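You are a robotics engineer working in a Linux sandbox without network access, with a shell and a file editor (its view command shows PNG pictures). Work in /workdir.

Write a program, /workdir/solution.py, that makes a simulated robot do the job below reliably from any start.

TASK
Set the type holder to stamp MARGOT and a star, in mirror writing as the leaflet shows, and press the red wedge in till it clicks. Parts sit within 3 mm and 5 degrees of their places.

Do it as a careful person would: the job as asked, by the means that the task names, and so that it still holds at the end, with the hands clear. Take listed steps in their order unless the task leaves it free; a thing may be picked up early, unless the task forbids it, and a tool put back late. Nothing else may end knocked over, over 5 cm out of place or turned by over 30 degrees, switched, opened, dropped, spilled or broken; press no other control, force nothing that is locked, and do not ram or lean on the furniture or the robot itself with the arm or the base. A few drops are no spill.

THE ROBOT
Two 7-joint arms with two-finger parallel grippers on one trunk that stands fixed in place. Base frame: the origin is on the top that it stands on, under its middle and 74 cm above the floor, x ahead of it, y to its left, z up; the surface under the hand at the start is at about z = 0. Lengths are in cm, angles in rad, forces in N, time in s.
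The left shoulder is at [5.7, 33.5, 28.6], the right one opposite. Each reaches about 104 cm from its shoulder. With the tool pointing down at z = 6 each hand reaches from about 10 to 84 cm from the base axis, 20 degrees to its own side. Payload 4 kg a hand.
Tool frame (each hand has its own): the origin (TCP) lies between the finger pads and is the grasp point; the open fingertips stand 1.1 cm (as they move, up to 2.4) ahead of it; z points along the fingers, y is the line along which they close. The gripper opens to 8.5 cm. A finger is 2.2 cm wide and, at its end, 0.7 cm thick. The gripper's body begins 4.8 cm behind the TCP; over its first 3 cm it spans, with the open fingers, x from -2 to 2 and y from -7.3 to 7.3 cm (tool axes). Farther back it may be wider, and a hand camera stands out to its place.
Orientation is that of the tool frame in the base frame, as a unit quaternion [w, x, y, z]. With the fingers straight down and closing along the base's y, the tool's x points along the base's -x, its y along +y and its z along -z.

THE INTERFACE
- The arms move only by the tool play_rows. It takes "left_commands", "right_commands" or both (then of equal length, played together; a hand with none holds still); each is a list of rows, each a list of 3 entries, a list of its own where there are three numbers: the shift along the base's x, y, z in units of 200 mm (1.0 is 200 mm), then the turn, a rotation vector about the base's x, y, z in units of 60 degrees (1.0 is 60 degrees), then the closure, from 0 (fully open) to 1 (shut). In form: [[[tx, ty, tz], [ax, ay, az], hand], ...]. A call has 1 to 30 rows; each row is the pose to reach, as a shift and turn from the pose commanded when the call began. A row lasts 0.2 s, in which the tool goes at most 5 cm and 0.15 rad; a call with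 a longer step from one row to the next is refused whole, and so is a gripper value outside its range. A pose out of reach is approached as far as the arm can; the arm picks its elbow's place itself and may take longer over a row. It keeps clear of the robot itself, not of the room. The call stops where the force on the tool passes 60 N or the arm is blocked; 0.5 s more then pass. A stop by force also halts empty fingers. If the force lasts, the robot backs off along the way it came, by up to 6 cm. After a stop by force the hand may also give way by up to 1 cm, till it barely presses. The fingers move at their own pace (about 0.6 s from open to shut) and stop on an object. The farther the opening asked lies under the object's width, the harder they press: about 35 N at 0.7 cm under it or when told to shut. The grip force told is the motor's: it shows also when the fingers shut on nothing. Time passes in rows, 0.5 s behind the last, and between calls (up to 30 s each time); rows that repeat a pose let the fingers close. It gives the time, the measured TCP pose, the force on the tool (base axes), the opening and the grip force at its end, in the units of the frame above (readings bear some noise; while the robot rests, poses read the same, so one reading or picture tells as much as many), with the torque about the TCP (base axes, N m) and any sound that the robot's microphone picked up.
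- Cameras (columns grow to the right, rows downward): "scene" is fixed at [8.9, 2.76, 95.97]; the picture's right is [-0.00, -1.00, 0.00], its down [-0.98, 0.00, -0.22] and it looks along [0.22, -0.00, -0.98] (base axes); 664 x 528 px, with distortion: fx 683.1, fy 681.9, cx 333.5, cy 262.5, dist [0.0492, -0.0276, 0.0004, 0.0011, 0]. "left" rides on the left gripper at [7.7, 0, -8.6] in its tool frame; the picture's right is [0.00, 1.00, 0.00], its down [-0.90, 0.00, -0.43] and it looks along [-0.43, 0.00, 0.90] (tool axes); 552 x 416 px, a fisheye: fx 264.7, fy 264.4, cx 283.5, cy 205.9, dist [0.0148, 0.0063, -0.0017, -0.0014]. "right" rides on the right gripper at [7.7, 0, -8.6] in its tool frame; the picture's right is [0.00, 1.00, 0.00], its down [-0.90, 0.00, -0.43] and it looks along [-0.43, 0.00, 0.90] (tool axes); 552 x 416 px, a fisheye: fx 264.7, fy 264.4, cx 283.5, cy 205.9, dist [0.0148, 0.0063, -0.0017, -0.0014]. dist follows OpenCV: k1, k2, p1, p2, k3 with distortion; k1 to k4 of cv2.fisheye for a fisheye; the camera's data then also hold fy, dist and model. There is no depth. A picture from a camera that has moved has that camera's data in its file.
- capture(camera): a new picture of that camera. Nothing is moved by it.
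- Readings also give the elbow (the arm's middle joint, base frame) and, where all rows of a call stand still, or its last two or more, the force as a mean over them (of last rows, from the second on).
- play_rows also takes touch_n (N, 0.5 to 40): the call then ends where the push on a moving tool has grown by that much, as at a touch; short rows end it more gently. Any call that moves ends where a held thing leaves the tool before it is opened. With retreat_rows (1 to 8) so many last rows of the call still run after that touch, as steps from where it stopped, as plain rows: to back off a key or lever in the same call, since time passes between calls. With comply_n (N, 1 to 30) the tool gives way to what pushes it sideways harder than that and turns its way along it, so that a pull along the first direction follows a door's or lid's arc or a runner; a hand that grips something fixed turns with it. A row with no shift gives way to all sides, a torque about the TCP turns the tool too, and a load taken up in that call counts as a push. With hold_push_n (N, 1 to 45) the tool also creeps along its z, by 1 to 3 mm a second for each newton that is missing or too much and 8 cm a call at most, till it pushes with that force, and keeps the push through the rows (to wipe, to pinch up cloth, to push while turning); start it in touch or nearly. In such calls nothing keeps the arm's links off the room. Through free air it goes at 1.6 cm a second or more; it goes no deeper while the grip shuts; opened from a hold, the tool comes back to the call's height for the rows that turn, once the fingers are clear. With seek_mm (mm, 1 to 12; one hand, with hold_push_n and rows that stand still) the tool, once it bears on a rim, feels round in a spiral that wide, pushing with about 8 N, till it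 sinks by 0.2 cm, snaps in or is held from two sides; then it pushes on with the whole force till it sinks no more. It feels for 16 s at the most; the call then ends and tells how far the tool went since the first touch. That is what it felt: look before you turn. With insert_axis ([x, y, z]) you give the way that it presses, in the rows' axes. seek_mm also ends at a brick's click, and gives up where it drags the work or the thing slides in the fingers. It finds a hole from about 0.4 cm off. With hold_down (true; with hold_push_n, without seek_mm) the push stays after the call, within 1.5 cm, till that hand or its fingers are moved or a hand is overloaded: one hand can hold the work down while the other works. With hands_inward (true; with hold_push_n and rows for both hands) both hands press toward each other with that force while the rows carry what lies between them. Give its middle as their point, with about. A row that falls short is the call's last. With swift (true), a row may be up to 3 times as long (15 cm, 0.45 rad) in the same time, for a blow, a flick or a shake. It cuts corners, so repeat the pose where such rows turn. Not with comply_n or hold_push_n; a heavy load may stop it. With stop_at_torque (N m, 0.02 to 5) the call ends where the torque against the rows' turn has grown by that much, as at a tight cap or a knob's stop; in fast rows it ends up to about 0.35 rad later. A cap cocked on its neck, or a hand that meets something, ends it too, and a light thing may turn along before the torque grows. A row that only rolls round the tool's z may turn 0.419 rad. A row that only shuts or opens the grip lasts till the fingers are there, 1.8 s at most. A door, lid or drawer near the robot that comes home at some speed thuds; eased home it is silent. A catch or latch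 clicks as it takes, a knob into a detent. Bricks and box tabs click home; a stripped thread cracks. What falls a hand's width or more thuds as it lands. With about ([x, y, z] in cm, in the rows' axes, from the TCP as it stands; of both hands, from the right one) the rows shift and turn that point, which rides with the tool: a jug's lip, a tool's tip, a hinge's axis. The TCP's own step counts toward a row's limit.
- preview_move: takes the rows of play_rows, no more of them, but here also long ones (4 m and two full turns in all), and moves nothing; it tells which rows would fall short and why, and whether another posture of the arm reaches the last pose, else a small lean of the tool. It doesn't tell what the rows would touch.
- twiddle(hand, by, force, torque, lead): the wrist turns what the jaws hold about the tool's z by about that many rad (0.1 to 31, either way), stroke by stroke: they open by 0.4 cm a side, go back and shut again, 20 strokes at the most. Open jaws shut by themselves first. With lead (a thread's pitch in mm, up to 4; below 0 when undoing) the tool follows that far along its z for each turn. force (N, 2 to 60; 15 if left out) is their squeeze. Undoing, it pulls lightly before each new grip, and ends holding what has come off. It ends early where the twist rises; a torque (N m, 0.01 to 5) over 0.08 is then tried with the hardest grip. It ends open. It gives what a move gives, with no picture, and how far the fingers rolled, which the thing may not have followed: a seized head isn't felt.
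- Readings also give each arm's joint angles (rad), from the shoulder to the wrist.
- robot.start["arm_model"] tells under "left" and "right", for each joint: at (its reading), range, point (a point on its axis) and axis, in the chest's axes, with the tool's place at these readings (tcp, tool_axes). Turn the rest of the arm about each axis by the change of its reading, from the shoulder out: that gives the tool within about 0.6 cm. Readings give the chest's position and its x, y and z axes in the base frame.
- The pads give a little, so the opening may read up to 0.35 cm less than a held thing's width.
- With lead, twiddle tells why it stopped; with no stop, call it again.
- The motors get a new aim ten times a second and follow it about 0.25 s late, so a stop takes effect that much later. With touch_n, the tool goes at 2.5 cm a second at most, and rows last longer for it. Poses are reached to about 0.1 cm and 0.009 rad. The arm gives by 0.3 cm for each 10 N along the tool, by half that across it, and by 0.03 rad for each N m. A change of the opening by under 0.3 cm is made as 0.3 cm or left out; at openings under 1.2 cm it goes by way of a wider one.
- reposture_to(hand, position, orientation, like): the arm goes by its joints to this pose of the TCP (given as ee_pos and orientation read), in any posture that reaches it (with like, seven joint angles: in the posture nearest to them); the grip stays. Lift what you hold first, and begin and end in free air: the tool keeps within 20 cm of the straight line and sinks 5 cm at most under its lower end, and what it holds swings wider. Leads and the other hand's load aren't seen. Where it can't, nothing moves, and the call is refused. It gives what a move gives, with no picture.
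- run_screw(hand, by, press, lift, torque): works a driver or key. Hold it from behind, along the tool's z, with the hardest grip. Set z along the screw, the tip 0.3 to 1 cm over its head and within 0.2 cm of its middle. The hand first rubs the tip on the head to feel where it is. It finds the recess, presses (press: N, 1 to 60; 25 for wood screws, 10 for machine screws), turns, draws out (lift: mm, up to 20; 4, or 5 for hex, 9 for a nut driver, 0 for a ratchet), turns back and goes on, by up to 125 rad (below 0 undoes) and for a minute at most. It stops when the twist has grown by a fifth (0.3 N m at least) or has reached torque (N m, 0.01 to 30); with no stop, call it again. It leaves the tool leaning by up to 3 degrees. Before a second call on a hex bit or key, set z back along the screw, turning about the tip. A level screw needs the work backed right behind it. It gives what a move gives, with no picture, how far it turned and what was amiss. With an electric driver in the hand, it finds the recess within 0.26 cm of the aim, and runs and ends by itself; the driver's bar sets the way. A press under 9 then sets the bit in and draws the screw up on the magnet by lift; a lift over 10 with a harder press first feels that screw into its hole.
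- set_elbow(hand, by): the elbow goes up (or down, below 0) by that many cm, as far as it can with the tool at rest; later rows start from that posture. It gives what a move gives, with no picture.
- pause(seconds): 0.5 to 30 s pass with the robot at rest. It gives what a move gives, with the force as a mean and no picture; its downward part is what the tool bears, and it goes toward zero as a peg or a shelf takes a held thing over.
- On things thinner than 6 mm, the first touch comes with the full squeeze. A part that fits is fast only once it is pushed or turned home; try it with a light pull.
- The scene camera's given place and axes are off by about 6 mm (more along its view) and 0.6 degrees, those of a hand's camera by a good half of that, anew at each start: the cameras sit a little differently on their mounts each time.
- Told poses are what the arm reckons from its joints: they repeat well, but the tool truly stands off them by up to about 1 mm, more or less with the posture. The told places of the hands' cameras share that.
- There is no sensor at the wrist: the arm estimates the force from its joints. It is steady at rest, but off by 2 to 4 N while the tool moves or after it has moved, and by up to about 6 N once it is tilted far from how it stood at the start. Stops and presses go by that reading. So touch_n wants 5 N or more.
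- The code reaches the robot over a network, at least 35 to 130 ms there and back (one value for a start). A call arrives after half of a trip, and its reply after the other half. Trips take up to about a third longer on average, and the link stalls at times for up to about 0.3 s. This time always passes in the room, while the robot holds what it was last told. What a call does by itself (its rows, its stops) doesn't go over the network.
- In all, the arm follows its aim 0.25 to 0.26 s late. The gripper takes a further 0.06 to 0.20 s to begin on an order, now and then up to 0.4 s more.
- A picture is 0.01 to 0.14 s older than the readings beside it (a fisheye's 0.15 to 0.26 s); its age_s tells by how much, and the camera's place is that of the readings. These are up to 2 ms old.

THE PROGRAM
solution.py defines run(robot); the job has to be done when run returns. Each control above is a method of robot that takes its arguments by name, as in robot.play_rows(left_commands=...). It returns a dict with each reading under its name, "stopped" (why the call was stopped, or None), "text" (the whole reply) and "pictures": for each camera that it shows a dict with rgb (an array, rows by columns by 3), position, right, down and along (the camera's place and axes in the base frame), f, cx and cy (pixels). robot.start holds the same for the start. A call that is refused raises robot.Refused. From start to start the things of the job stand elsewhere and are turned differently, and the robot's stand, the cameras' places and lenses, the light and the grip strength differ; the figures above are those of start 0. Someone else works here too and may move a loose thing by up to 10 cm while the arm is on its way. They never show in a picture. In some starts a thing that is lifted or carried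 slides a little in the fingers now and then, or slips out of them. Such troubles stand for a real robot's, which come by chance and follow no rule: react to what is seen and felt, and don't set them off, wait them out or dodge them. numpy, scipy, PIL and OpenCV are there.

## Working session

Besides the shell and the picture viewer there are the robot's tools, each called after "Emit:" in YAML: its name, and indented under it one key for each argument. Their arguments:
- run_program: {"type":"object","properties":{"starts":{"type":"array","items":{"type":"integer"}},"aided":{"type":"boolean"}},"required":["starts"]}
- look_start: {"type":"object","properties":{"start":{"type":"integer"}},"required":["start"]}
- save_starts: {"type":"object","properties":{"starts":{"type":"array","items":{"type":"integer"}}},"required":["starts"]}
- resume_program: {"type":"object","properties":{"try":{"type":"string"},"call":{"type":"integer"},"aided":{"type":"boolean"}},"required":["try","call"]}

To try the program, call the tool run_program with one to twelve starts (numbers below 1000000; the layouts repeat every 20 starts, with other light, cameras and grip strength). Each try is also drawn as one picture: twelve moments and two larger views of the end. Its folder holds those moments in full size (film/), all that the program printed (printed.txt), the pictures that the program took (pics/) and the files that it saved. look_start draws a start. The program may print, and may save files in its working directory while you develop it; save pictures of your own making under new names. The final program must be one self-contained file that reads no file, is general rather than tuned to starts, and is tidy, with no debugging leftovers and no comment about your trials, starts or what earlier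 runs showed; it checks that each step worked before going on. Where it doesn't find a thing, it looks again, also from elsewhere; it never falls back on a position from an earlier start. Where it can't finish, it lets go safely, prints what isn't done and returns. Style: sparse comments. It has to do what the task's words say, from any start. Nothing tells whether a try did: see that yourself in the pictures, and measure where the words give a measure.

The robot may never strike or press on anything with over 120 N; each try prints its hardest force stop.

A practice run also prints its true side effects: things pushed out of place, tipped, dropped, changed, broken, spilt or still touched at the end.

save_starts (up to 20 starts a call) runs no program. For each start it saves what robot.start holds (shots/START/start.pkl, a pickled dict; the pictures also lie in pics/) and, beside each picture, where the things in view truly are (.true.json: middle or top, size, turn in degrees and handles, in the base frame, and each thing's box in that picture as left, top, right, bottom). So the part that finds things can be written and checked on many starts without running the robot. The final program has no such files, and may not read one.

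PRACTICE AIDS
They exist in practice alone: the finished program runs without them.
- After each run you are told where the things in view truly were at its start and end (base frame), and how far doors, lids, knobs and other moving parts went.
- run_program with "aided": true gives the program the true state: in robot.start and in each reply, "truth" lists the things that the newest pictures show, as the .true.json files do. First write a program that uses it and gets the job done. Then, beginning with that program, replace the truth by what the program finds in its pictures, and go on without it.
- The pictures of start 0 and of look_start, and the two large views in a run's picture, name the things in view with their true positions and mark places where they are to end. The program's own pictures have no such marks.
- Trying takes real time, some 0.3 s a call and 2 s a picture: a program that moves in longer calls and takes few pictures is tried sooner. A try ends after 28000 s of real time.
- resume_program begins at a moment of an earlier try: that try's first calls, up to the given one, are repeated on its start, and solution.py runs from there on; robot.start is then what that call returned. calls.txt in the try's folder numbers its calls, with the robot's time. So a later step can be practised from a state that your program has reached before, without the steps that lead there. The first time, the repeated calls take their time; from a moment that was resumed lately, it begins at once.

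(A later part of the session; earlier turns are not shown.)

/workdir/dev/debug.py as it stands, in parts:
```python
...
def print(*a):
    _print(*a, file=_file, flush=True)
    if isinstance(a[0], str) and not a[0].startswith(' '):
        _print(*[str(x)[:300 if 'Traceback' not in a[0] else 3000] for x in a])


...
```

View /workdir/dev/a.png

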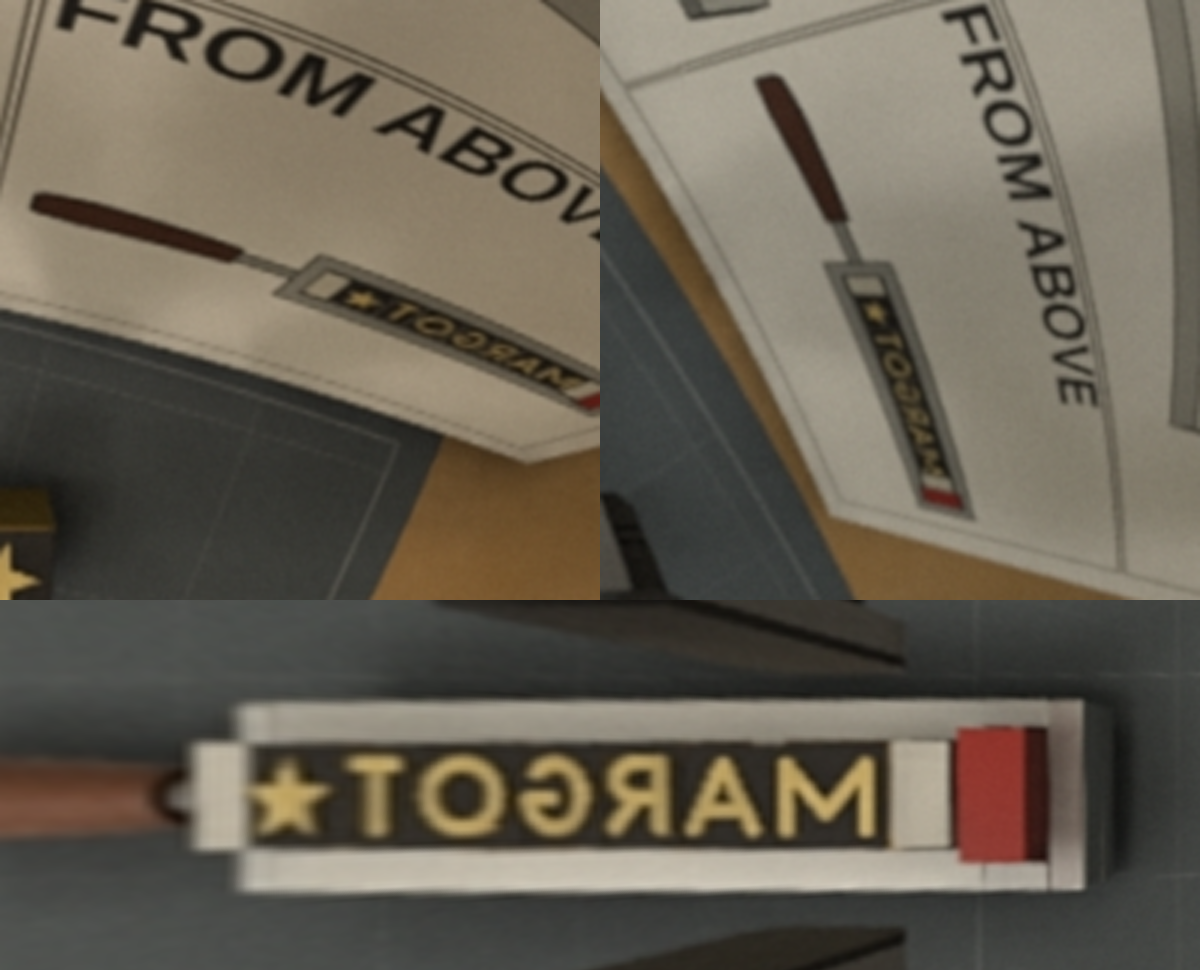

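Emit:
run_program:
  starts: [312,313,314,315,316,317,318,319,324,329,339,334]
  aided: false

```text
start 312: the program ran to its end; ended at 483 s after 273 calls; force stops 0; side effects: none; picture: runs/025_start312/film.png
truly, at the start (base frame, cm): type holder middle [28.3, -0.6, 1.0], turned 172.0 degrees; blank spacer middle [47.8, 1.1, 1.1], turned 149.0 degrees; star type middle [37.6, 6.5, 1.3], turned 162.0 degrees; letter t type middle [23.2, 9.1, 1.3], turned 62.0 degrees; letter o type middle [35.1, -9.7, 1.3], turned -86.0 degrees; letter g type middle [44.3, 30.1, 1.3], turned -2.0 degrees; letter r type middle [33.5, -15.4, 1.3], turned -119.0 degrees; letter a type middle [16.4, -18.2, 1.3], turned 90.0 degrees; letter m type middle [34.1, 16.8, 1.3], turned 171.0 degrees; blank spacer middle [35.8, -21.8, 1.1], turned 40.0 degrees; locking wedge middle [46.8, -6.5, 0.7], turned -87.0 degrees; letter l type middle [43.0, -15.5, 1.3], turned -90.0 degrees; name stamp leaflet middle [60.8, -1.1, 13.3], turned -90.0 degrees; letter k type middle [26.0, 26.5, 1.3], turned -90.0 degrees
truly, at the end (base frame, cm): type holder middle [28.3, -0.6, 1.0], turned 172.0 degrees; blank spacer middle [31.0, -1.0, 1.9], turned 172.0 degrees; star type middle [29.3, -0.7, 2.1], turned 172.0 degrees; letter t type middle [27.5, -0.5, 2.1], turned 172.0 degrees; letter o type middle [25.8, -0.2, 2.1], turned 172.0 degrees; letter g type middle [23.9, 0.1, 2.1], turned 172.0 degrees; letter r type middle [22.3, 0.2, 2.1], turned 172.0 degrees; letter a type middle [20.5, 0.5, 2.1], turned 172.0 degrees; letter m type middle [18.4, 0.8, 2.1], turned 172.0 degrees; blank spacer middle [16.7, 1.1, 1.9], turned 172.0 degrees; locking wedge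 middle [15.3, 1.3, 1.9], turned 172.0 degrees; letter k type middle [26.0, 26.5, 1.3], turned -90.0 degrees; brown leather ring middle [28.0, 47.9, 0.5], turned -90.0 degrees
star: stopped in row 3 (left hand): the held thing left the tool; the commanded pose is now the measured one
O: stopped in row 3 (right hand): the held thing left the tool; the commanded pose is now the measured one
wedge: the part has slipped
The row is set and the wedge has clicked.

start 313: the program ran to its end; ended at 346 s after 199 calls; force stops 0; side effects: none; picture: runs/025_start313/film.png
truly, at the start (base frame, cm): type holder middle [34.6, -0.6, 1.0], turned 86.0 degrees; blank spacer middle [22.3, 10.0, 1.1], turned -173.0 degrees; star type middle [28.0, -0.1, 1.3], turned -180.0 degrees; letter t type middle [28.3, 16.1, 1.3], turned -15.0 degrees; letter o type middle [33.8, -24.8, 1.3], turned -34.0 degrees; letter g type middle [27.4, -8.7, 1.3], turned -2.0 degrees; letter r type middle [21.3, -6.6, 1.3], turned -157.0 degrees; letter a type middle [41.0, 2.7, 1.3], turned 35.0 degrees; letter m type middle [52.4, 17.2, 1.3], turned -129.0 degrees; blank spacer middle [41.4, -3.4, 1.1], turned -156.0 degrees; locking wedge middle [12.5, 3.1, 0.7], turned -94.0 degrees; name stamp leaflet middle [59.1, -15.1, 13.3], turned -96.0 degrees; letter l type middle [43.0, -20.5, 1.3], turned -90.0 degrees; letter k type middle [26.0, 21.5, 1.3], turned -90.0 degrees; brown leather ring middle [43.0, 42.9, 0.5], turned -90.0 degrees; cream leather ring middle [35.5, 42.9, 0.5], turned -90.0 degrees
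truly, at the end (base frame, cm): type holder middle [34.6, -0.6, 1.0], turned 86.0 degrees; blank spacer middle [35.4, 11.0, 1.9], turned -94.0 degrees; star type middle [34.5, -1.7, 2.1], turned 86.0 degrees; letter t type middle [34.7, 0.1, 2.1], turned 86.0 degrees; letter o type middle [34.8, 1.9, 2.1], turned -94.0 degrees; letter g type middle [34.9, 3.8, 2.1], turned 86.0 degrees; letter r type middle [35.0, 5.4, 2.1], turned 86.0 degrees; letter a type middle [35.1, 7.2, 2.1], turned 86.0 degrees; letter m type middle [35.3, 9.3, 2.1], turned 86.0 degrees; blank spacer middle [34.4, -3.4, 1.9], turned -94.0 degrees; locking wedge middle [35.5, 12.5, 1.9], turned -94.0 degrees; brown leather ring middle [28.0, 42.9, 0.5], turned -90.0 degrees; cream leather ring middle [35.5, 42.9, 0.5], turned -90.0 degrees
The row is set and the wedge has clicked.

start 314: the program ran to its end; ended at 405 s after 245 calls; force stops 0; side effects: none; picture: runs/025_start314/film.png
truly, at the start (base frame, cm): type holder middle [26.1, -0.9, 1.0], turned -90.0 degrees; blank spacer middle [21.2, 4.6, 1.1], turned 13.0 degrees; star type middle [14.0, -2.1, 1.3], turned 13.0 degrees; letter t type middle [36.5, 24.9, 1.3], turned 71.0 degrees; letter o type middle [6.4, -13.0, 1.3], turned -93.0 degrees; letter g type middle [8.3, 0.7, 1.3], turned 173.0 degrees; letter r type middle [28.2, 27.5, 1.3], turned -163.0 degrees; letter a type middle [20.6, -16.2, 1.3], turned 30.0 degrees; letter m type middle [33.9, -8.7, 1.3], turned -55.0 degrees; blank spacer middle [7.5, -18.0, 1.1], turned -69.0 degrees; locking wedge middle [20.7, -1.7, 0.7], turned 90.0 degrees; name stamp leaflet middle [48.8, 0.7, 13.3], turned -94.0 degrees; letter l type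 middle [33.0, -15.5, 1.3], turned -90.0 degrees; letter k type middle [16.0, 26.5, 1.3], turned -90.0 degrees; brown leather ring middle [33.0, 47.9, 0.5], turned -90.0 degrees
truly, at the end (base frame, cm): type holder middle [26.1, -0.9, 1.0], turned -90.0 degrees; blank spacer middle [26.1, 1.8, 1.9], turned 90.0 degrees; star type middle [26.1, 0.1, 2.1], turned -90.0 degrees; letter t type middle [26.1, -1.7, 2.1], turned -90.0 degrees; letter o type middle [26.1, -3.4, 2.1], turned -90.0 degrees; letter g type middle [26.1, -5.3, 2.1], turned -90.0 degrees; letter r type middle [26.1, -7.0, 2.1], turned -90.0 degrees; letter a type middle [26.1, -8.7, 2.1], turned -90.0 degrees; letter m type middle [26.0, -10.8, 2.1], turned -90.0 degrees; blank spacer middle [26.1, -12.6, 1.9], turned -90.0 degrees; locking wedge middle [26.1, -14.1, 1.9], turned 90.0 degrees; cream leather ring middle [25.5, 47.9, 0.5], turned -90.0 degrees
The row is set and the wedge has clicked.

start 315: the program ran to its end; ended at 377 s after 221 calls; force stops 0; side effects: none; picture: runs/025_start315/film.png
truly, at the start (base frame, cm): type holder middle [37.6, 7.9, 1.0], turned -101.0 degrees; blank spacer middle [43.8, 30.8, 1.1], turned -121.0 degrees; star type middle [17.4, -8.1, 1.3], turned -90.0 degrees; letter t type middle [45.7, -2.1, 1.3], turned -173.0 degrees; letter o type middle [23.0, -8.0, 1.3], turned 22.0 degrees; letter g type middle [22.5, 5.5, 1.3], turned 97.0 degrees; letter r type middle [28.9, 15.7, 1.3], turned -128.0 degrees; letter a type middle [42.4, -22.2, 1.3], turned 23.0 degrees; letter m type middle [20.3, 19.5, 1.3], turned 83.0 degrees; blank spacer middle [34.8, -17.2, 1.1], turned 157.0 degrees; locking wedge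 middle [25.8, -26.6, 0.7], turned 97.0 degrees; name stamp leaflet middle [59.2, -1.7, 13.3], turned -90.0 degrees; letter l type middle [43.0, -15.5, 1.3], turned -90.0 degrees; letter k type middle [26.0, 26.5, 1.3], turned -90.0 degrees; brown leather ring middle [43.0, 47.9, 0.5], turned -90.0 degrees; cream leather ring middle [35.5, 47.9, 0.5], turned -90.0 degrees
truly, at the end (base frame, cm): type holder middle [37.6, 7.9, 1.0], turned -101.0 degrees; blank spacer middle [38.1, 10.7, 1.9], turned -101.0 degrees; star type middle [37.8, 9.0, 2.1], turned -101.0 degrees; letter t type middle [37.4, 7.2, 2.1], turned -101.0 degrees; letter o type middle [37.1, 5.5, 2.1], turned 79.0 degrees; letter g type middle [36.8, 3.6, 2.1], turned -101.0 degrees; letter r type middle [36.5, 2.0, 2.1], turned -101.0 degrees; letter a type middle [36.1, 0.3, 2.1], turned -101.0 degrees; letter m type middle [35.7, -1.8, 2.1], turned -101.0 degrees; blank spacer middle [35.4, -3.5, 1.9], turned -101.0 degrees; locking wedge middle [35.1, -5.0, 1.9], turned 79.0 degrees; letter k type middle [26.0, 26.5, 1.3], turned -90.0 degrees; brown leather ring middle [28.0, 47.9, 0.5], turned -90.0 degrees
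The row is set and the wedge has clicked.

start 316: the program ran to its end; ended at 391 s after 218 calls; force stops 0; side effects: none; picture: runs/025_start316/film.png
truly, at the start (base frame, cm): type holder middle [33.1, 2.7, 1.0], turned -83.0 degrees; blank spacer middle [26.3, 8.9, 1.1], turned 18.0 degrees; star type middle [30.4, -22.1, 1.3], turned 19.0 degrees; letter t type middle [7.0, 19.0, 1.3], turned -134.0 degrees; letter o type middle [18.7, -19.2, 1.3], turned -51.0 degrees; letter g type middle [17.6, -2.6, 1.3], turned 81.0 degrees; letter r type middle [23.0, 17.7, 1.3], turned -53.0 degrees; letter a type middle [19.7, -28.0, 1.3], turned -179.0 degrees; letter m type middle [32.6, 20.7, 1.3], turned -6.0 degrees; blank spacer middle [25.3, -1.9, 1.1], turned 124.0 degrees; locking wedge middle [42.1, -1.4, 0.7], turned -84.0 degrees; letter l type middle [38.0, -15.5, 1.3], turned -90.0 degrees; name stamp leaflet middle [56.1, -1.0, 13.3], turned -90.0 degrees; letter k type middle [21.0, 26.5, 1.3], turned -90.0 degrees
truly, at the end (base frame, cm): type holder middle [33.1, 2.7, 1.0], turned -83.0 degrees; blank spacer middle [32.7, 5.5, 1.9], turned 97.0 degrees; star type middle [33.0, 3.8, 2.1], turned -83.0 degrees; letter t type middle [33.2, 2.0, 2.1], turned -83.0 degrees; letter o type middle [33.4, 0.3, 2.1], turned -83.0 degrees; letter g type middle [33.6, -1.6, 2.1], turned -83.0 degrees; letter r type middle [33.9, -3.3, 2.1], turned -83.0 degrees; letter a type middle [34.1, -5.0, 2.1], turned -83.0 degrees; letter m type middle [34.3, -7.1, 2.1], turned -83.0 degrees; blank spacer middle [34.5, -8.9, 1.9], turned 97.0 degrees; locking wedge middle [34.7, -10.3, 1.9], turned 96.0 degrees; letter k type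 middle [21.0, 26.5, 1.3], turned -90.0 degrees
The row is set and the wedge has clicked.

start 317: the program ran to its end; ended at 368 s after 220 calls; force stops 0; side effects: none; picture: runs/025_start317/film.png
truly, at the start (base frame, cm): type holder middle [35.0, -4.2, 1.0], turned -90.0 degrees; blank spacer middle [32.0, 27.4, 1.1], turned -103.0 degrees; star type middle [40.7, -1.5, 1.3], turned -109.0 degrees; letter t type middle [30.2, -28.7, 1.3], turned 139.0 degrees; letter o type middle [29.7, 3.7, 1.3], turned 66.0 degrees; letter g type middle [34.0, 22.0, 1.3], turned 68.0 degrees; letter r type middle [41.7, 12.3, 1.3], turned -37.0 degrees; letter a type middle [42.4, -8.4, 1.3], turned -175.0 degrees; letter m type middle [42.5, 4.5, 1.3], turned -109.0 degrees; blank spacer middle [11.2, -17.5, 1.1], turned 154.0 degrees; locking wedge middle [21.6, -11.3, 0.7], turned -9.0 degrees; letter k type middle [26.0, 16.5, 1.3], turned -90.0 degrees; name stamp leaflet middle [59.4, -13.4, 13.3], turned -92.0 degrees; letter l type middle [43.0, -25.5, 1.3], turned -90.0 degrees; brown leather ring middle [43.0, 37.9, 0.5], turned -90.0 degrees; cream leather ring middle [35.5, 37.9, 0.5], turned -90.0 degrees
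truly, at the end (base frame, cm): type holder middle [35.0, -4.2, 1.0], turned -90.0 degrees; blank spacer middle [35.0, -15.9, 1.9], turned -90.0 degrees; star type middle [35.0, -3.2, 2.1], turned -90.0 degrees; letter t type middle [35.0, -5.0, 2.1], turned -90.0 degrees; letter o type middle [35.0, -6.7, 2.1], turned 90.0 degrees; letter g type middle [35.0, -8.6, 2.1], turned -90.0 degrees; letter r type middle [35.0, -10.3, 2.1], turned -90.0 degrees; letter a type middle [35.0, -12.1, 2.1], turned -90.0 degrees; letter m type middle [35.0, -14.2, 2.1], turned -90.0 degrees; blank spacer middle [35.0, -1.5, 1.9], turned -90.0 degrees; locking wedge middle [35.0, -17.4, 1.9], turned 90.0 degrees; brown leather ring middle [28.0, 37.9, 0.5], turned -90.0 degrees; cream leather ring middle [35.5, 37.9, 0.5], turned -90.0 degrees
The row is set and the wedge has clicked.

start 318: the program ran to its end; ended at 461 s after 260 calls; force stops 0; side effects: none; picture: runs/025_start318/film.png
truly, at the start (base frame, cm): type holder middle [32.4, -1.5, 1.0], turned 100.0 degrees; blank spacer middle [18.8, 4.4, 1.1], turned -39.0 degrees; star type middle [27.2, -22.3, 1.3], turned 32.0 degrees; letter t type middle [12.9, -7.3, 1.3], turned -37.0 degrees; letter o type middle [43.3, -21.8, 1.3], turned 72.0 degrees; letter g type middle [44.6, 9.7, 1.3], turned -116.0 degrees; letter r type middle [27.3, 17.5, 1.3], turned -60.0 degrees; letter a type middle [40.4, 5.3, 1.3], turned -137.0 degrees; letter m type middle [22.6, 15.6, 1.3], turned -169.0 degrees; blank spacer middle [7.5, -12.2, 1.1], turned 114.0 degrees; locking wedge middle [39.9, -5.8, 0.7], turned -166.0 degrees; letter l type middle [43.0, -15.5, 1.3], turned -90.0 degrees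; name stamp leaflet middle [61.1, 0.9, 13.3], turned -91.0 degrees; letter k type middle [26.0, 26.5, 1.3], turned -90.0 degrees
truly, at the end (base frame, cm): type holder middle [32.4, -1.5, 1.0], turned 100.0 degrees; blank spacer middle [32.9, -4.2, 1.9], turned -80.0 degrees; star type middle [32.6, -2.5, 2.1], turned 100.0 degrees; letter t type middle [32.3, -0.7, 2.1], turned 100.0 degrees; letter o type middle [32.0, 1.0, 2.1], turned 100.0 degrees; letter g type middle [31.7, 2.9, 2.1], turned 100.0 degrees; letter r type middle [31.4, 4.5, 2.1], turned 100.0 degrees; letter a type middle [31.1, 6.2, 2.1], turned 100.0 degrees; letter m type middle [30.7, 8.3, 2.1], turned 100.0 degrees; blank spacer middle [30.5, 10.0, 1.9], turned 100.0 degrees; locking wedge middle [30.2, 11.5, 1.9], turned -80.0 degrees; letter k type middle [26.0, 26.5, 1.3], turned -90.0 degrees; brown leather ring middle [28.0, 47.9, 0.5], turned -90.0 degrees
M: the part has slipped
The row is set and the wedge has clicked.

start 319: the program ran to its end; ended at 338 s after 205 calls; force stops 0; side effects: none; picture: runs/025_start319/film.png
truly, at the start (base frame, cm): type holder middle [13.9, -9.7, 1.0], turned 1.0 degrees; blank spacer middle [34.8, -4.7, 1.1], turned 38.0 degrees; star type middle [40.7, -27.6, 1.3], turned 34.0 degrees; letter t type middle [41.6, 14.6, 1.3], turned -28.0 degrees; letter o type middle [24.8, 1.0, 1.3], turned -4.0 degrees; letter g type middle [38.8, 25.3, 1.3], turned 94.0 degrees; letter r type middle [39.3, 5.5, 1.3], turned -65.0 degrees; letter a type middle [29.8, 1.0, 1.3], turned 71.0 degrees; letter m type middle [35.8, -9.6, 1.3], turned 161.0 degrees; blank spacer middle [41.6, -10.0, 1.1], turned 64.0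 degrees; locking wedge middle [28.2, -21.5, 0.7], turned 16.0 degrees; name stamp leaflet middle [56.0, -0.2, 13.3], turned -90.0 degrees; letter l type middle [38.0, -15.5, 1.3], turned -90.0 degrees; letter k type middle [21.0, 26.5, 1.3], turned -90.0 degrees
truly, at the end (base frame, cm): type holder middle [13.9, -9.7, 1.0], turned 1.0 degrees; blank spacer middle [11.1, -9.7, 1.9], turned 1.0 degrees; star type middle [12.8, -9.7, 2.1], turned 1.0 degrees; letter t type middle [14.6, -9.7, 2.1], turned 1.0 degrees; letter o type middle [16.4, -9.7, 2.1], turned 1.0 degrees; letter g type middle [18.3, -9.7, 2.1], turned 1.0 degrees; letter r type middle [20.0, -9.7, 2.1], turned 1.0 degrees; letter a type middle [21.7, -9.7, 2.1], turned 1.0 degrees; letter m type middle [23.8, -9.7, 2.1], turned 1.0 degrees; blank spacer middle [25.6, -9.6, 1.9], turned 1.0 degrees; locking wedge middle [27.0, -9.6, 1.9], turned 1.0 degrees; letter k type middle [21.0, 26.5, 1.3], turned -90.0 degrees; cream leather ring middle [30.5, 47.9, 0.5], turned -90.0 degrees
The row is set and the wedge has clicked.

start 324: the program ran to its end; ended at 521 s after 293 calls; force stops 0; side effects: none; picture: runs/025_start324/film.png
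truly, at the start (base frame, cm): type holder middle [23.0, -16.9, 1.0], turned 97.0 degrees; blank spacer middle [34.2, -4.8, 1.1], turned -162.0 degrees; star type middle [26.7, -39.1, 1.3], turned -163.0 degrees; letter t type middle [5.0, -12.9, 1.3], turned -83.0 degrees; letter o type middle [17.4, -50.2, 1.3], turned -75.0 degrees; letter g type middle [19.0, 20.1, 1.3], turned -166.0 degrees; letter r type middle [12.0, -3.9, 1.3], turned -177.0 degrees; letter a type middle [17.0, -39.3, 1.3], turned -179.0 degrees; letter m type middle [44.1, 3.8, 1.3], turned -125.0 degrees; blank spacer middle [22.5, 2.0, 1.1], turned 8.0 degrees; locking wedge middle [4.1, -21.9, 0.7], turned 53.0 degrees; name stamp leaflet middle [48.6, -26.6, 13.3], turned -88.0 degrees; letter l type middle [33.0, -30.5, 1.3], turned -90.0 degrees
truly, at the end (base frame, cm): type holder middle [23.0, -16.9, 1.0], turned 97.0 degrees; blank spacer middle [21.7, -5.3, 1.9], turned -83.0 degrees; star type middle [23.1, -18.0, 2.1], turned 97.0 degrees; letter t type middle [22.9, -16.2, 2.1], turned 97.0 degrees; letter o type middle [22.8, -14.4, 2.1], turned 97.0 degrees; letter g type middle [22.5, -12.6, 2.1], turned 97.0 degrees; letter r type middle [22.3, -10.9, 2.1], turned 97.0 degrees; letter a type middle [22.1, -9.2, 2.1], turned 97.0 degrees; letter m type middle [21.9, -7.1, 2.1], turned 97.0 degrees; blank spacer middle [23.3, -19.7, 1.9], turned -83.0 degrees; locking wedge middle [21.5, -3.9, 1.9], turned 97.0 degrees; name stamp leaflet middle [48.6, -26.6, 13.3], turned -88.0 degrees; letter l type middle [33.0, -30.5, 1.3], turned -90.0 degrees; brown leather ring middle [33.0, 32.9, 0.5], turned -90.0 degrees
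G: stopped in row 3 (right hand): the held thing left the tool; the commanded pose is now the measured one
The row is set and the wedge has clicked.

start 329: the program ran to its end; ended at 412 s after 222 calls; force stops 0; side effects: none; picture: runs/025_start329/film.png
truly, at the start (base frame, cm): type holder middle [45.3, -35.1, 1.0], turned 17.0 degrees; blank spacer middle [26.2, 7.1, 1.1], turned -112.0 degrees; star type middle [23.5, -3.3, 1.3], turned 111.0 degrees; letter t type middle [25.5, -8.2, 1.3], turned 6.0 degrees; letter o type middle [38.5, -14.4, 1.3], turned 140.0 degrees; letter g type middle [34.4, -6.1, 1.3], turned 0.0 degrees; letter r type middle [24.4, 17.1, 1.3], turned 82.0 degrees; letter a type middle [30.4, -1.1, 1.3], turned -83.0 degrees; letter m type middle [37.0, 1.5, 1.3], turned -24.0 degrees; blank spacer middle [41.5, -5.5, 1.1], turned 94.0 degrees; locking wedge middle [42.2, 10.0, 0.7], turned 146.0 degrees; name stamp leaflet middle [56.5, -1.7, 13.3], turned -87.0 degrees; letter l type middle [43.0, -20.5, 1.3], turned -90.0 degrees; letter k type middle [26.0, 21.5, 1.3], turned -90.0 degrees; brown leather ring middle [43.0, 42.9, 0.5], turned -90.0 degrees; cream leather ring middle [35.5, 42.9, 0.5], turned -90.0 degrees
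truly, at the end (base frame, cm): type holder middle [45.3, -35.1, 1.0], turned 17.0 degrees; blank spacer middle [56.4, -31.5, 1.9], turned -163.0 degrees; star type middle [44.2, -35.4, 2.1], turned 17.0 degrees; letter t type middle [46.0, -34.8, 2.1], turned 17.0 degrees; letter o type middle [47.6, -34.3, 2.1], turned 17.0 degrees; letter g type middle [49.5, -33.8, 2.1], turned 17.0 degrees; letter r type middle [51.1, -33.2, 2.1], turned 17.0 degrees; letter a type middle [52.7, -32.7, 2.1], turned 17.0 degrees; letter m type middle [54.7, -32.1, 2.1], turned 17.0 degrees; blank spacer middle [42.6, -35.9, 1.9], turned 17.0 degrees; locking wedge middle [57.8, -31.1, 1.9], turned -163.0 degrees; brown leather ring middle [28.0, 42.9, 0.5], turned -90.0 degrees; cream leather ring middle [35.5, 42.9, 0.5], turned -90.0 degrees
The row is set and the wedge has clicked.

start 339: the program ran to its end; ended at 421 s after 265 calls; force stops 0; side effects: none; picture: runs/025_start339/film.png
truly, at the start (base frame, cm): type holder middle [13.9, -9.7, 1.0], turned 1.0 degrees; blank spacer middle [34.8, -4.7, 1.1], turned 38.0 degrees; star type middle [40.7, -27.6, 1.3], turned 34.0 degrees; letter t type middle [41.6, 14.6, 1.3], turned -28.0 degrees; letter o type middle [24.8, 1.0, 1.3], turned -4.0 degrees; letter g type middle [38.8, 25.3, 1.3], turned 94.0 degrees; letter r type middle [39.3, 5.5, 1.3], turned -65.0 degrees; letter a type middle [29.8, 1.0, 1.3], turned 71.0 degrees; letter m type middle [35.8, -9.7, 1.3], turned 161.0 degrees; blank spacer middle [41.6, -10.0, 1.1], turned 64.0 degrees; locking wedge middle [28.2, -21.5, 0.7], turned 16.0 degrees; name stamp leaflet middle [56.0, -0.2, 13.3], turned -90.0 degrees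; letter l type middle [38.0, -15.5, 1.3], turned -90.0 degrees; letter k type middle [21.0, 26.5, 1.3], turned -90.0 degrees
truly, at the end (base frame, cm): type holder middle [13.9, -9.7, 1.0], turned 1.0 degrees; blank spacer middle [11.1, -9.8, 1.9], turned 1.0 degrees; star type middle [12.8, -9.8, 2.1], turned 1.0 degrees; letter t type middle [14.6, -9.8, 2.1], turned 1.0 degrees; letter o type middle [16.4, -9.8, 2.1], turned 1.0 degrees; letter g type middle [18.3, -9.7, 2.1], turned 1.0 degrees; letter r type middle [19.9, -9.7, 2.1], turned 1.0 degrees; letter a type middle [21.7, -9.6, 2.1], turned 1.0 degrees; letter m type middle [23.8, -9.6, 2.1], turned 2.0 degrees; blank spacer middle [25.6, -9.6, 1.9], turned 1.0 degrees; locking wedge middle [27.0, -9.6, 1.9], turned 1.0 degrees; letter k type middle [21.0, 26.5, 1.3], turned -90.0 degrees; cream leather ring middle [30.5, 47.9, 0.5], turned -90.0 degrees; brown leather ring middle [23.0, 47.9, 0.5], turned -90.0 degrees
T: the part has slipped
G: the part has slipped
G: stopped in row 4 (left hand): the held thing left the tool; the commanded pose is now the measured one
The row is set and the wedge has clicked.

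start 334: the program ran to its end; ended at 589 s after 325 calls; force stops 0; side effects: none; picture: runs/025_start334/film.png
truly, at the start (base frame, cm): type holder middle [26.1, -1.0, 1.0], turned -90.0 degrees; blank spacer middle [21.2, 4.6, 1.1], turned 13.0 degrees; star type middle [14.0, -2.1, 1.3], turned 13.0 degrees; letter t type middle [36.5, 24.9, 1.3], turned 71.0 degrees; letter o type middle [6.4, -13.0, 1.3], turned -93.0 degrees; letter g type middle [8.3, 0.7, 1.3], turned 173.0 degrees; letter r type middle [28.2, 27.5, 1.3], turned -163.0 degrees; letter a type middle [20.6, -16.2, 1.3], turned 30.0 degrees; letter m type middle [33.9, -8.7, 1.3], turned -55.0 degrees; blank spacer middle [7.5, -18.0, 1.1], turned -69.0 degrees; locking wedge middle [20.7, -1.7, 0.7], turned 90.0 degrees; letter l type middle [33.0, -15.5, 1.3], turned -90.0 degrees; name stamp leaflet middle [48.8, 0.7, 13.3], turned -94.0 degrees; letter k type middle [16.0, 26.5, 1.3], turned -90.0 degrees; brown leather ring middle [33.0, 47.9, 0.5], turned -90.0 degrees; cream leather ring middle [25.5, 47.9, 0.5], turned -90.0 degrees
truly, at the end (base frame, cm): type holder middle [26.1, -1.0, 1.0], turned -90.0 degrees; blank spacer middle [26.1, 1.8, 1.9], turned -90.0 degrees; star type middle [26.1, 0.1, 2.1], turned -90.0 degrees; letter t type middle [26.1, -1.7, 2.1], turned -90.0 degrees; letter o type middle [26.1, -3.5, 2.1], turned -90.0 degrees; letter g type middle [26.1, -5.4, 2.1], turned -90.0 degrees; letter r type middle [26.1, -7.1, 2.1], turned -90.0 degrees; letter a type middle [26.1, -8.8, 2.1], turned -90.0 degrees; letter m type middle [26.1, -10.9, 2.1], turned -91.0 degrees; blank spacer middle [26.1, -12.7, 1.9], turned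 90.0 degrees; locking wedge middle [26.1, -14.1, 1.9], turned 90.0 degrees; cream leather ring middle [25.5, 47.9, 0.5], turned -90.0 degrees
G: stopped in row 4 (left hand): the held thing left the tool; the commanded pose is now the measured one
G: stopped in row 3 (left hand): the held thing left the tool; the commanded pose is now the measured one
The row is set and the wedge has clicked.
```

```bash
cd /workdir; cmp solution.py runs/025_start334/solution.py && cmp solution.py runs/024_start300/solution.py && echo same
python3 - <<'E'
import numpy as np
# holder x y yaw, then end places in row order, copied from the reports
D='''300 35.7 6.5 -92 35.8 9.2 35.7 7.5 35.7 5.7 35.6 4.0 35.5 2.1 35.5 .4 35.5 -1.3 35.4 -3.4 35.3 -5.2 35.3 -6.7
301 32.9 -1.4 82 32.5 -4.2 32.8 -2.5 33.1 -.7 33.3 1 33.6 2.9 33.8 4.6 34 6.3 34.3 8.4 34.5 10.1 34.8 11.6
302 35 5.8 -90 35 8.5 35 6.8 35 5 35 3.3 35 1.4 35 -.3 35 -2.1 35 -4.2 35.1 -5.9 35 -7.4
303 29.8 -7.8 82 29.5 -10.5 29.7 -8.8 29.9 -7 30.2 -5.3 30.4 -3.4 30.7 -1.8 30.9 0 31.2 2.1 31.4 3.8 31.6 5.3
304 23 -16.9 97 23.3 -19.7 23.1 -18 23 -16.2 22.7 -14.5 22.5 -12.6 22.3 -10.9 22.1 -9.2 21.9 -7.1 21.7 -5.3 21.5 -3.9
305 30 -4.2 -90 30 -1.5 30 -3.2 30 -5 30 -6.7 30 -8.6 30 -10.3 30 -12.1 30 -14.2 30 -15.9 30 -17.4
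306 19 -10.9 4 16.2 -11.1 17.9 -11 19.7 -10.8 21.5 -10.8 23.4 -10.6 25 -10.5 26.8 -10.4 28.9 -10.2 30.6 -10.1 32.1 -10
307 35.2 -1.8 -151 37.6 -.5 36.1 -1.3 34.5 -2.2 33 -3.1 31.3 -4 29.9 -4.8 28.4 -5.7 26.5 -6.7 25 -7.5 23.7 -8.3
308 27.5 4.7 -106 28.2 7.4 27.8 5.7 27.3 4 26.8 2.3 26.3 .4 25.8 -1.2 25.4 -2.8 24.8 -4.9 24.4 -6.6 24 -8
309 45.2 -35.1 18 42.6 -35.9 44.2 -35.4 45.9 -34.8 47.6 -34.3 49.4 -33.7 51 -33.2 52.7 -32.7 54.7 -32 56.3 -31.5 57.8 -31.1
310 34.2 -6.6 -113 35.2 -4.1 34.6 -5.6 33.9 -7.3 33.2 -9 32.5 -10.7 31.8 -12.2 31.1 -13.8 30.3 -15.8 29.7 -17.4 29.1 -18.8
311 21.5 3.3 135 23.4 1.4 22.2 2.6 20.9 3.9 19.7 5.1 18.4 6.5 17.2 7.7 16 8.9 14.5 10.4 13.2 11.6 12.2 12.7
312 28.3 -.6 172 31 -1 29.3 -.7 27.5 -.5 25.8 -.2 23.9 .1 22.3 .2 20.5 .5 18.4 .8 16.7 1.1 15.3 1.3
313 34.6 -.6 86 34.4 -3.4 34.5 -1.7 34.7 .1 34.8 1.9 34.9 3.8 35 5.4 35.1 7.2 35.3 9.3 35.4 11 35.5 12.5
314 26.1 -.9 -90 26.1 1.8 26.1 .1 26.1 -1.7 26.1 -3.4 26.1 -5.3 26.1 -7 26.1 -8.7 26 -10.8 26.1 -12.6 26.1 -14.1
315 37.6 7.9 -101 38.1 10.7 37.8 9 37.4 7.2 37.1 5.5 36.8 3.6 36.5 2 36.1 .3 35.7 -1.8 35.4 -3.5 35.1 -5
316 33.1 2.7 -83 32.7 5.5 33 3.8 33.2 2 33.4 .3 33.6 -1.6 33.9 -3.3 34.1 -5 34.3 -7.1 34.5 -8.9 34.7 -10.3
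317 35 -4.2 -90 35 -1.5 35 -3.2 35 -5 35 -6.7 35 -8.6 35 -10.3 35 -12.1 35 -14.2 35 -15.9 35 -17.4
318 32.4 -1.5 100 32.9 -4.2 32.6 -2.5 32.3 -.7 32 1 31.7 2.9 31.4 4.5 31.1 6.2 30.7 8.3 30.5 10 30.2 11.5
319 13.9 -9.7 1 11.1 -9.7 12.8 -9.7 14.6 -9.7 16.4 -9.7 18.3 -9.7 20 -9.7 21.7 -9.7 23.8 -9.7 25.6 -9.6 27 -9.6
324 23 -16.9 97 23.3 -19.7 23.1 -18 22.9 -16.2 22.8 -14.4 22.5 -12.6 22.3 -10.9 22.1 -9.2 21.9 -7.1 21.7 -5.3 21.5 -3.9
329 45.3 -35.1 17 42.6 -35.9 44.2 -35.4 46 -34.8 47.6 -34.3 49.5 -33.8 51.1 -33.2 52.7 -32.7 54.7 -32.1 56.4 -31.5 57.8 -31.1
339 13.9 -9.7 1 11.1 -9.8 12.8 -9.8 14.6 -9.8 16.4 -9.8 18.3 -9.7 19.9 -9.7 21.7 -9.6 23.8 -9.6 25.6 -9.6 27 -9.6
334 26.1 -1 -90 26.1 1.8 26.1 .1 26.1 -1.7 26.1 -3.5 26.1 -5.4 26.1 -7.1 26.1 -8.8 26.1 -10.9 26.1 -12.7 26.1 -14.1'''
w=np.array([1.2,2.2,1.4,2,1.8,1.6,1.9,2.3,1.2]); u=np.r_[np.cumsum(w)-w/2,16.5]-3.35
out={}
for l in D.split('\n'):
    v=np.array(l.split(),float); a=np.radians(v[3])
    out[int(v[0])]=round(float(np.linalg.norm(v[4:].reshape(-1,2)-v[1:3]-u[:,None]*[np.cos(a),np.sin(a)],axis=1).max()*10),1)
print(len(out),'worst mm',max(out.values()),out)
E
grep -c -E 'slipped|left the tool' runs/02[45]_start*/printed.txt | awk -F: '$2>0{n++;s+=$2}END{print n" tries with slips, "s" slips"}'; grep -l 'jaws found' runs/02[45]_start*/printed.txt; grep -l 'has clicked' runs/02[45]_start*/printed.txt | wc -l
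```

```text
same
24 worst mm 2.0 {300: 0.8, 301: 1.0, 302: 1.1, 303: 1.0, 304: 1.3, 305: 1.0, 306: 0.9, 307: 1.3, 308: 1.5, 309: 1.1, 310: 1.5, 311: 1.3, 312: 1.3, 313: 0.7, 314: 1.0, 315: 1.0, 316: 1.0, 317: 1.0, 318: 1.3, 319: 1.7, 324: 1.3, 329: 2.0, 339: 1.5, 334: 0.5}
10 tries with slips, 18 slips
runs/024_start305/printed.txt
runs/024_start310/printed.txt
24
```

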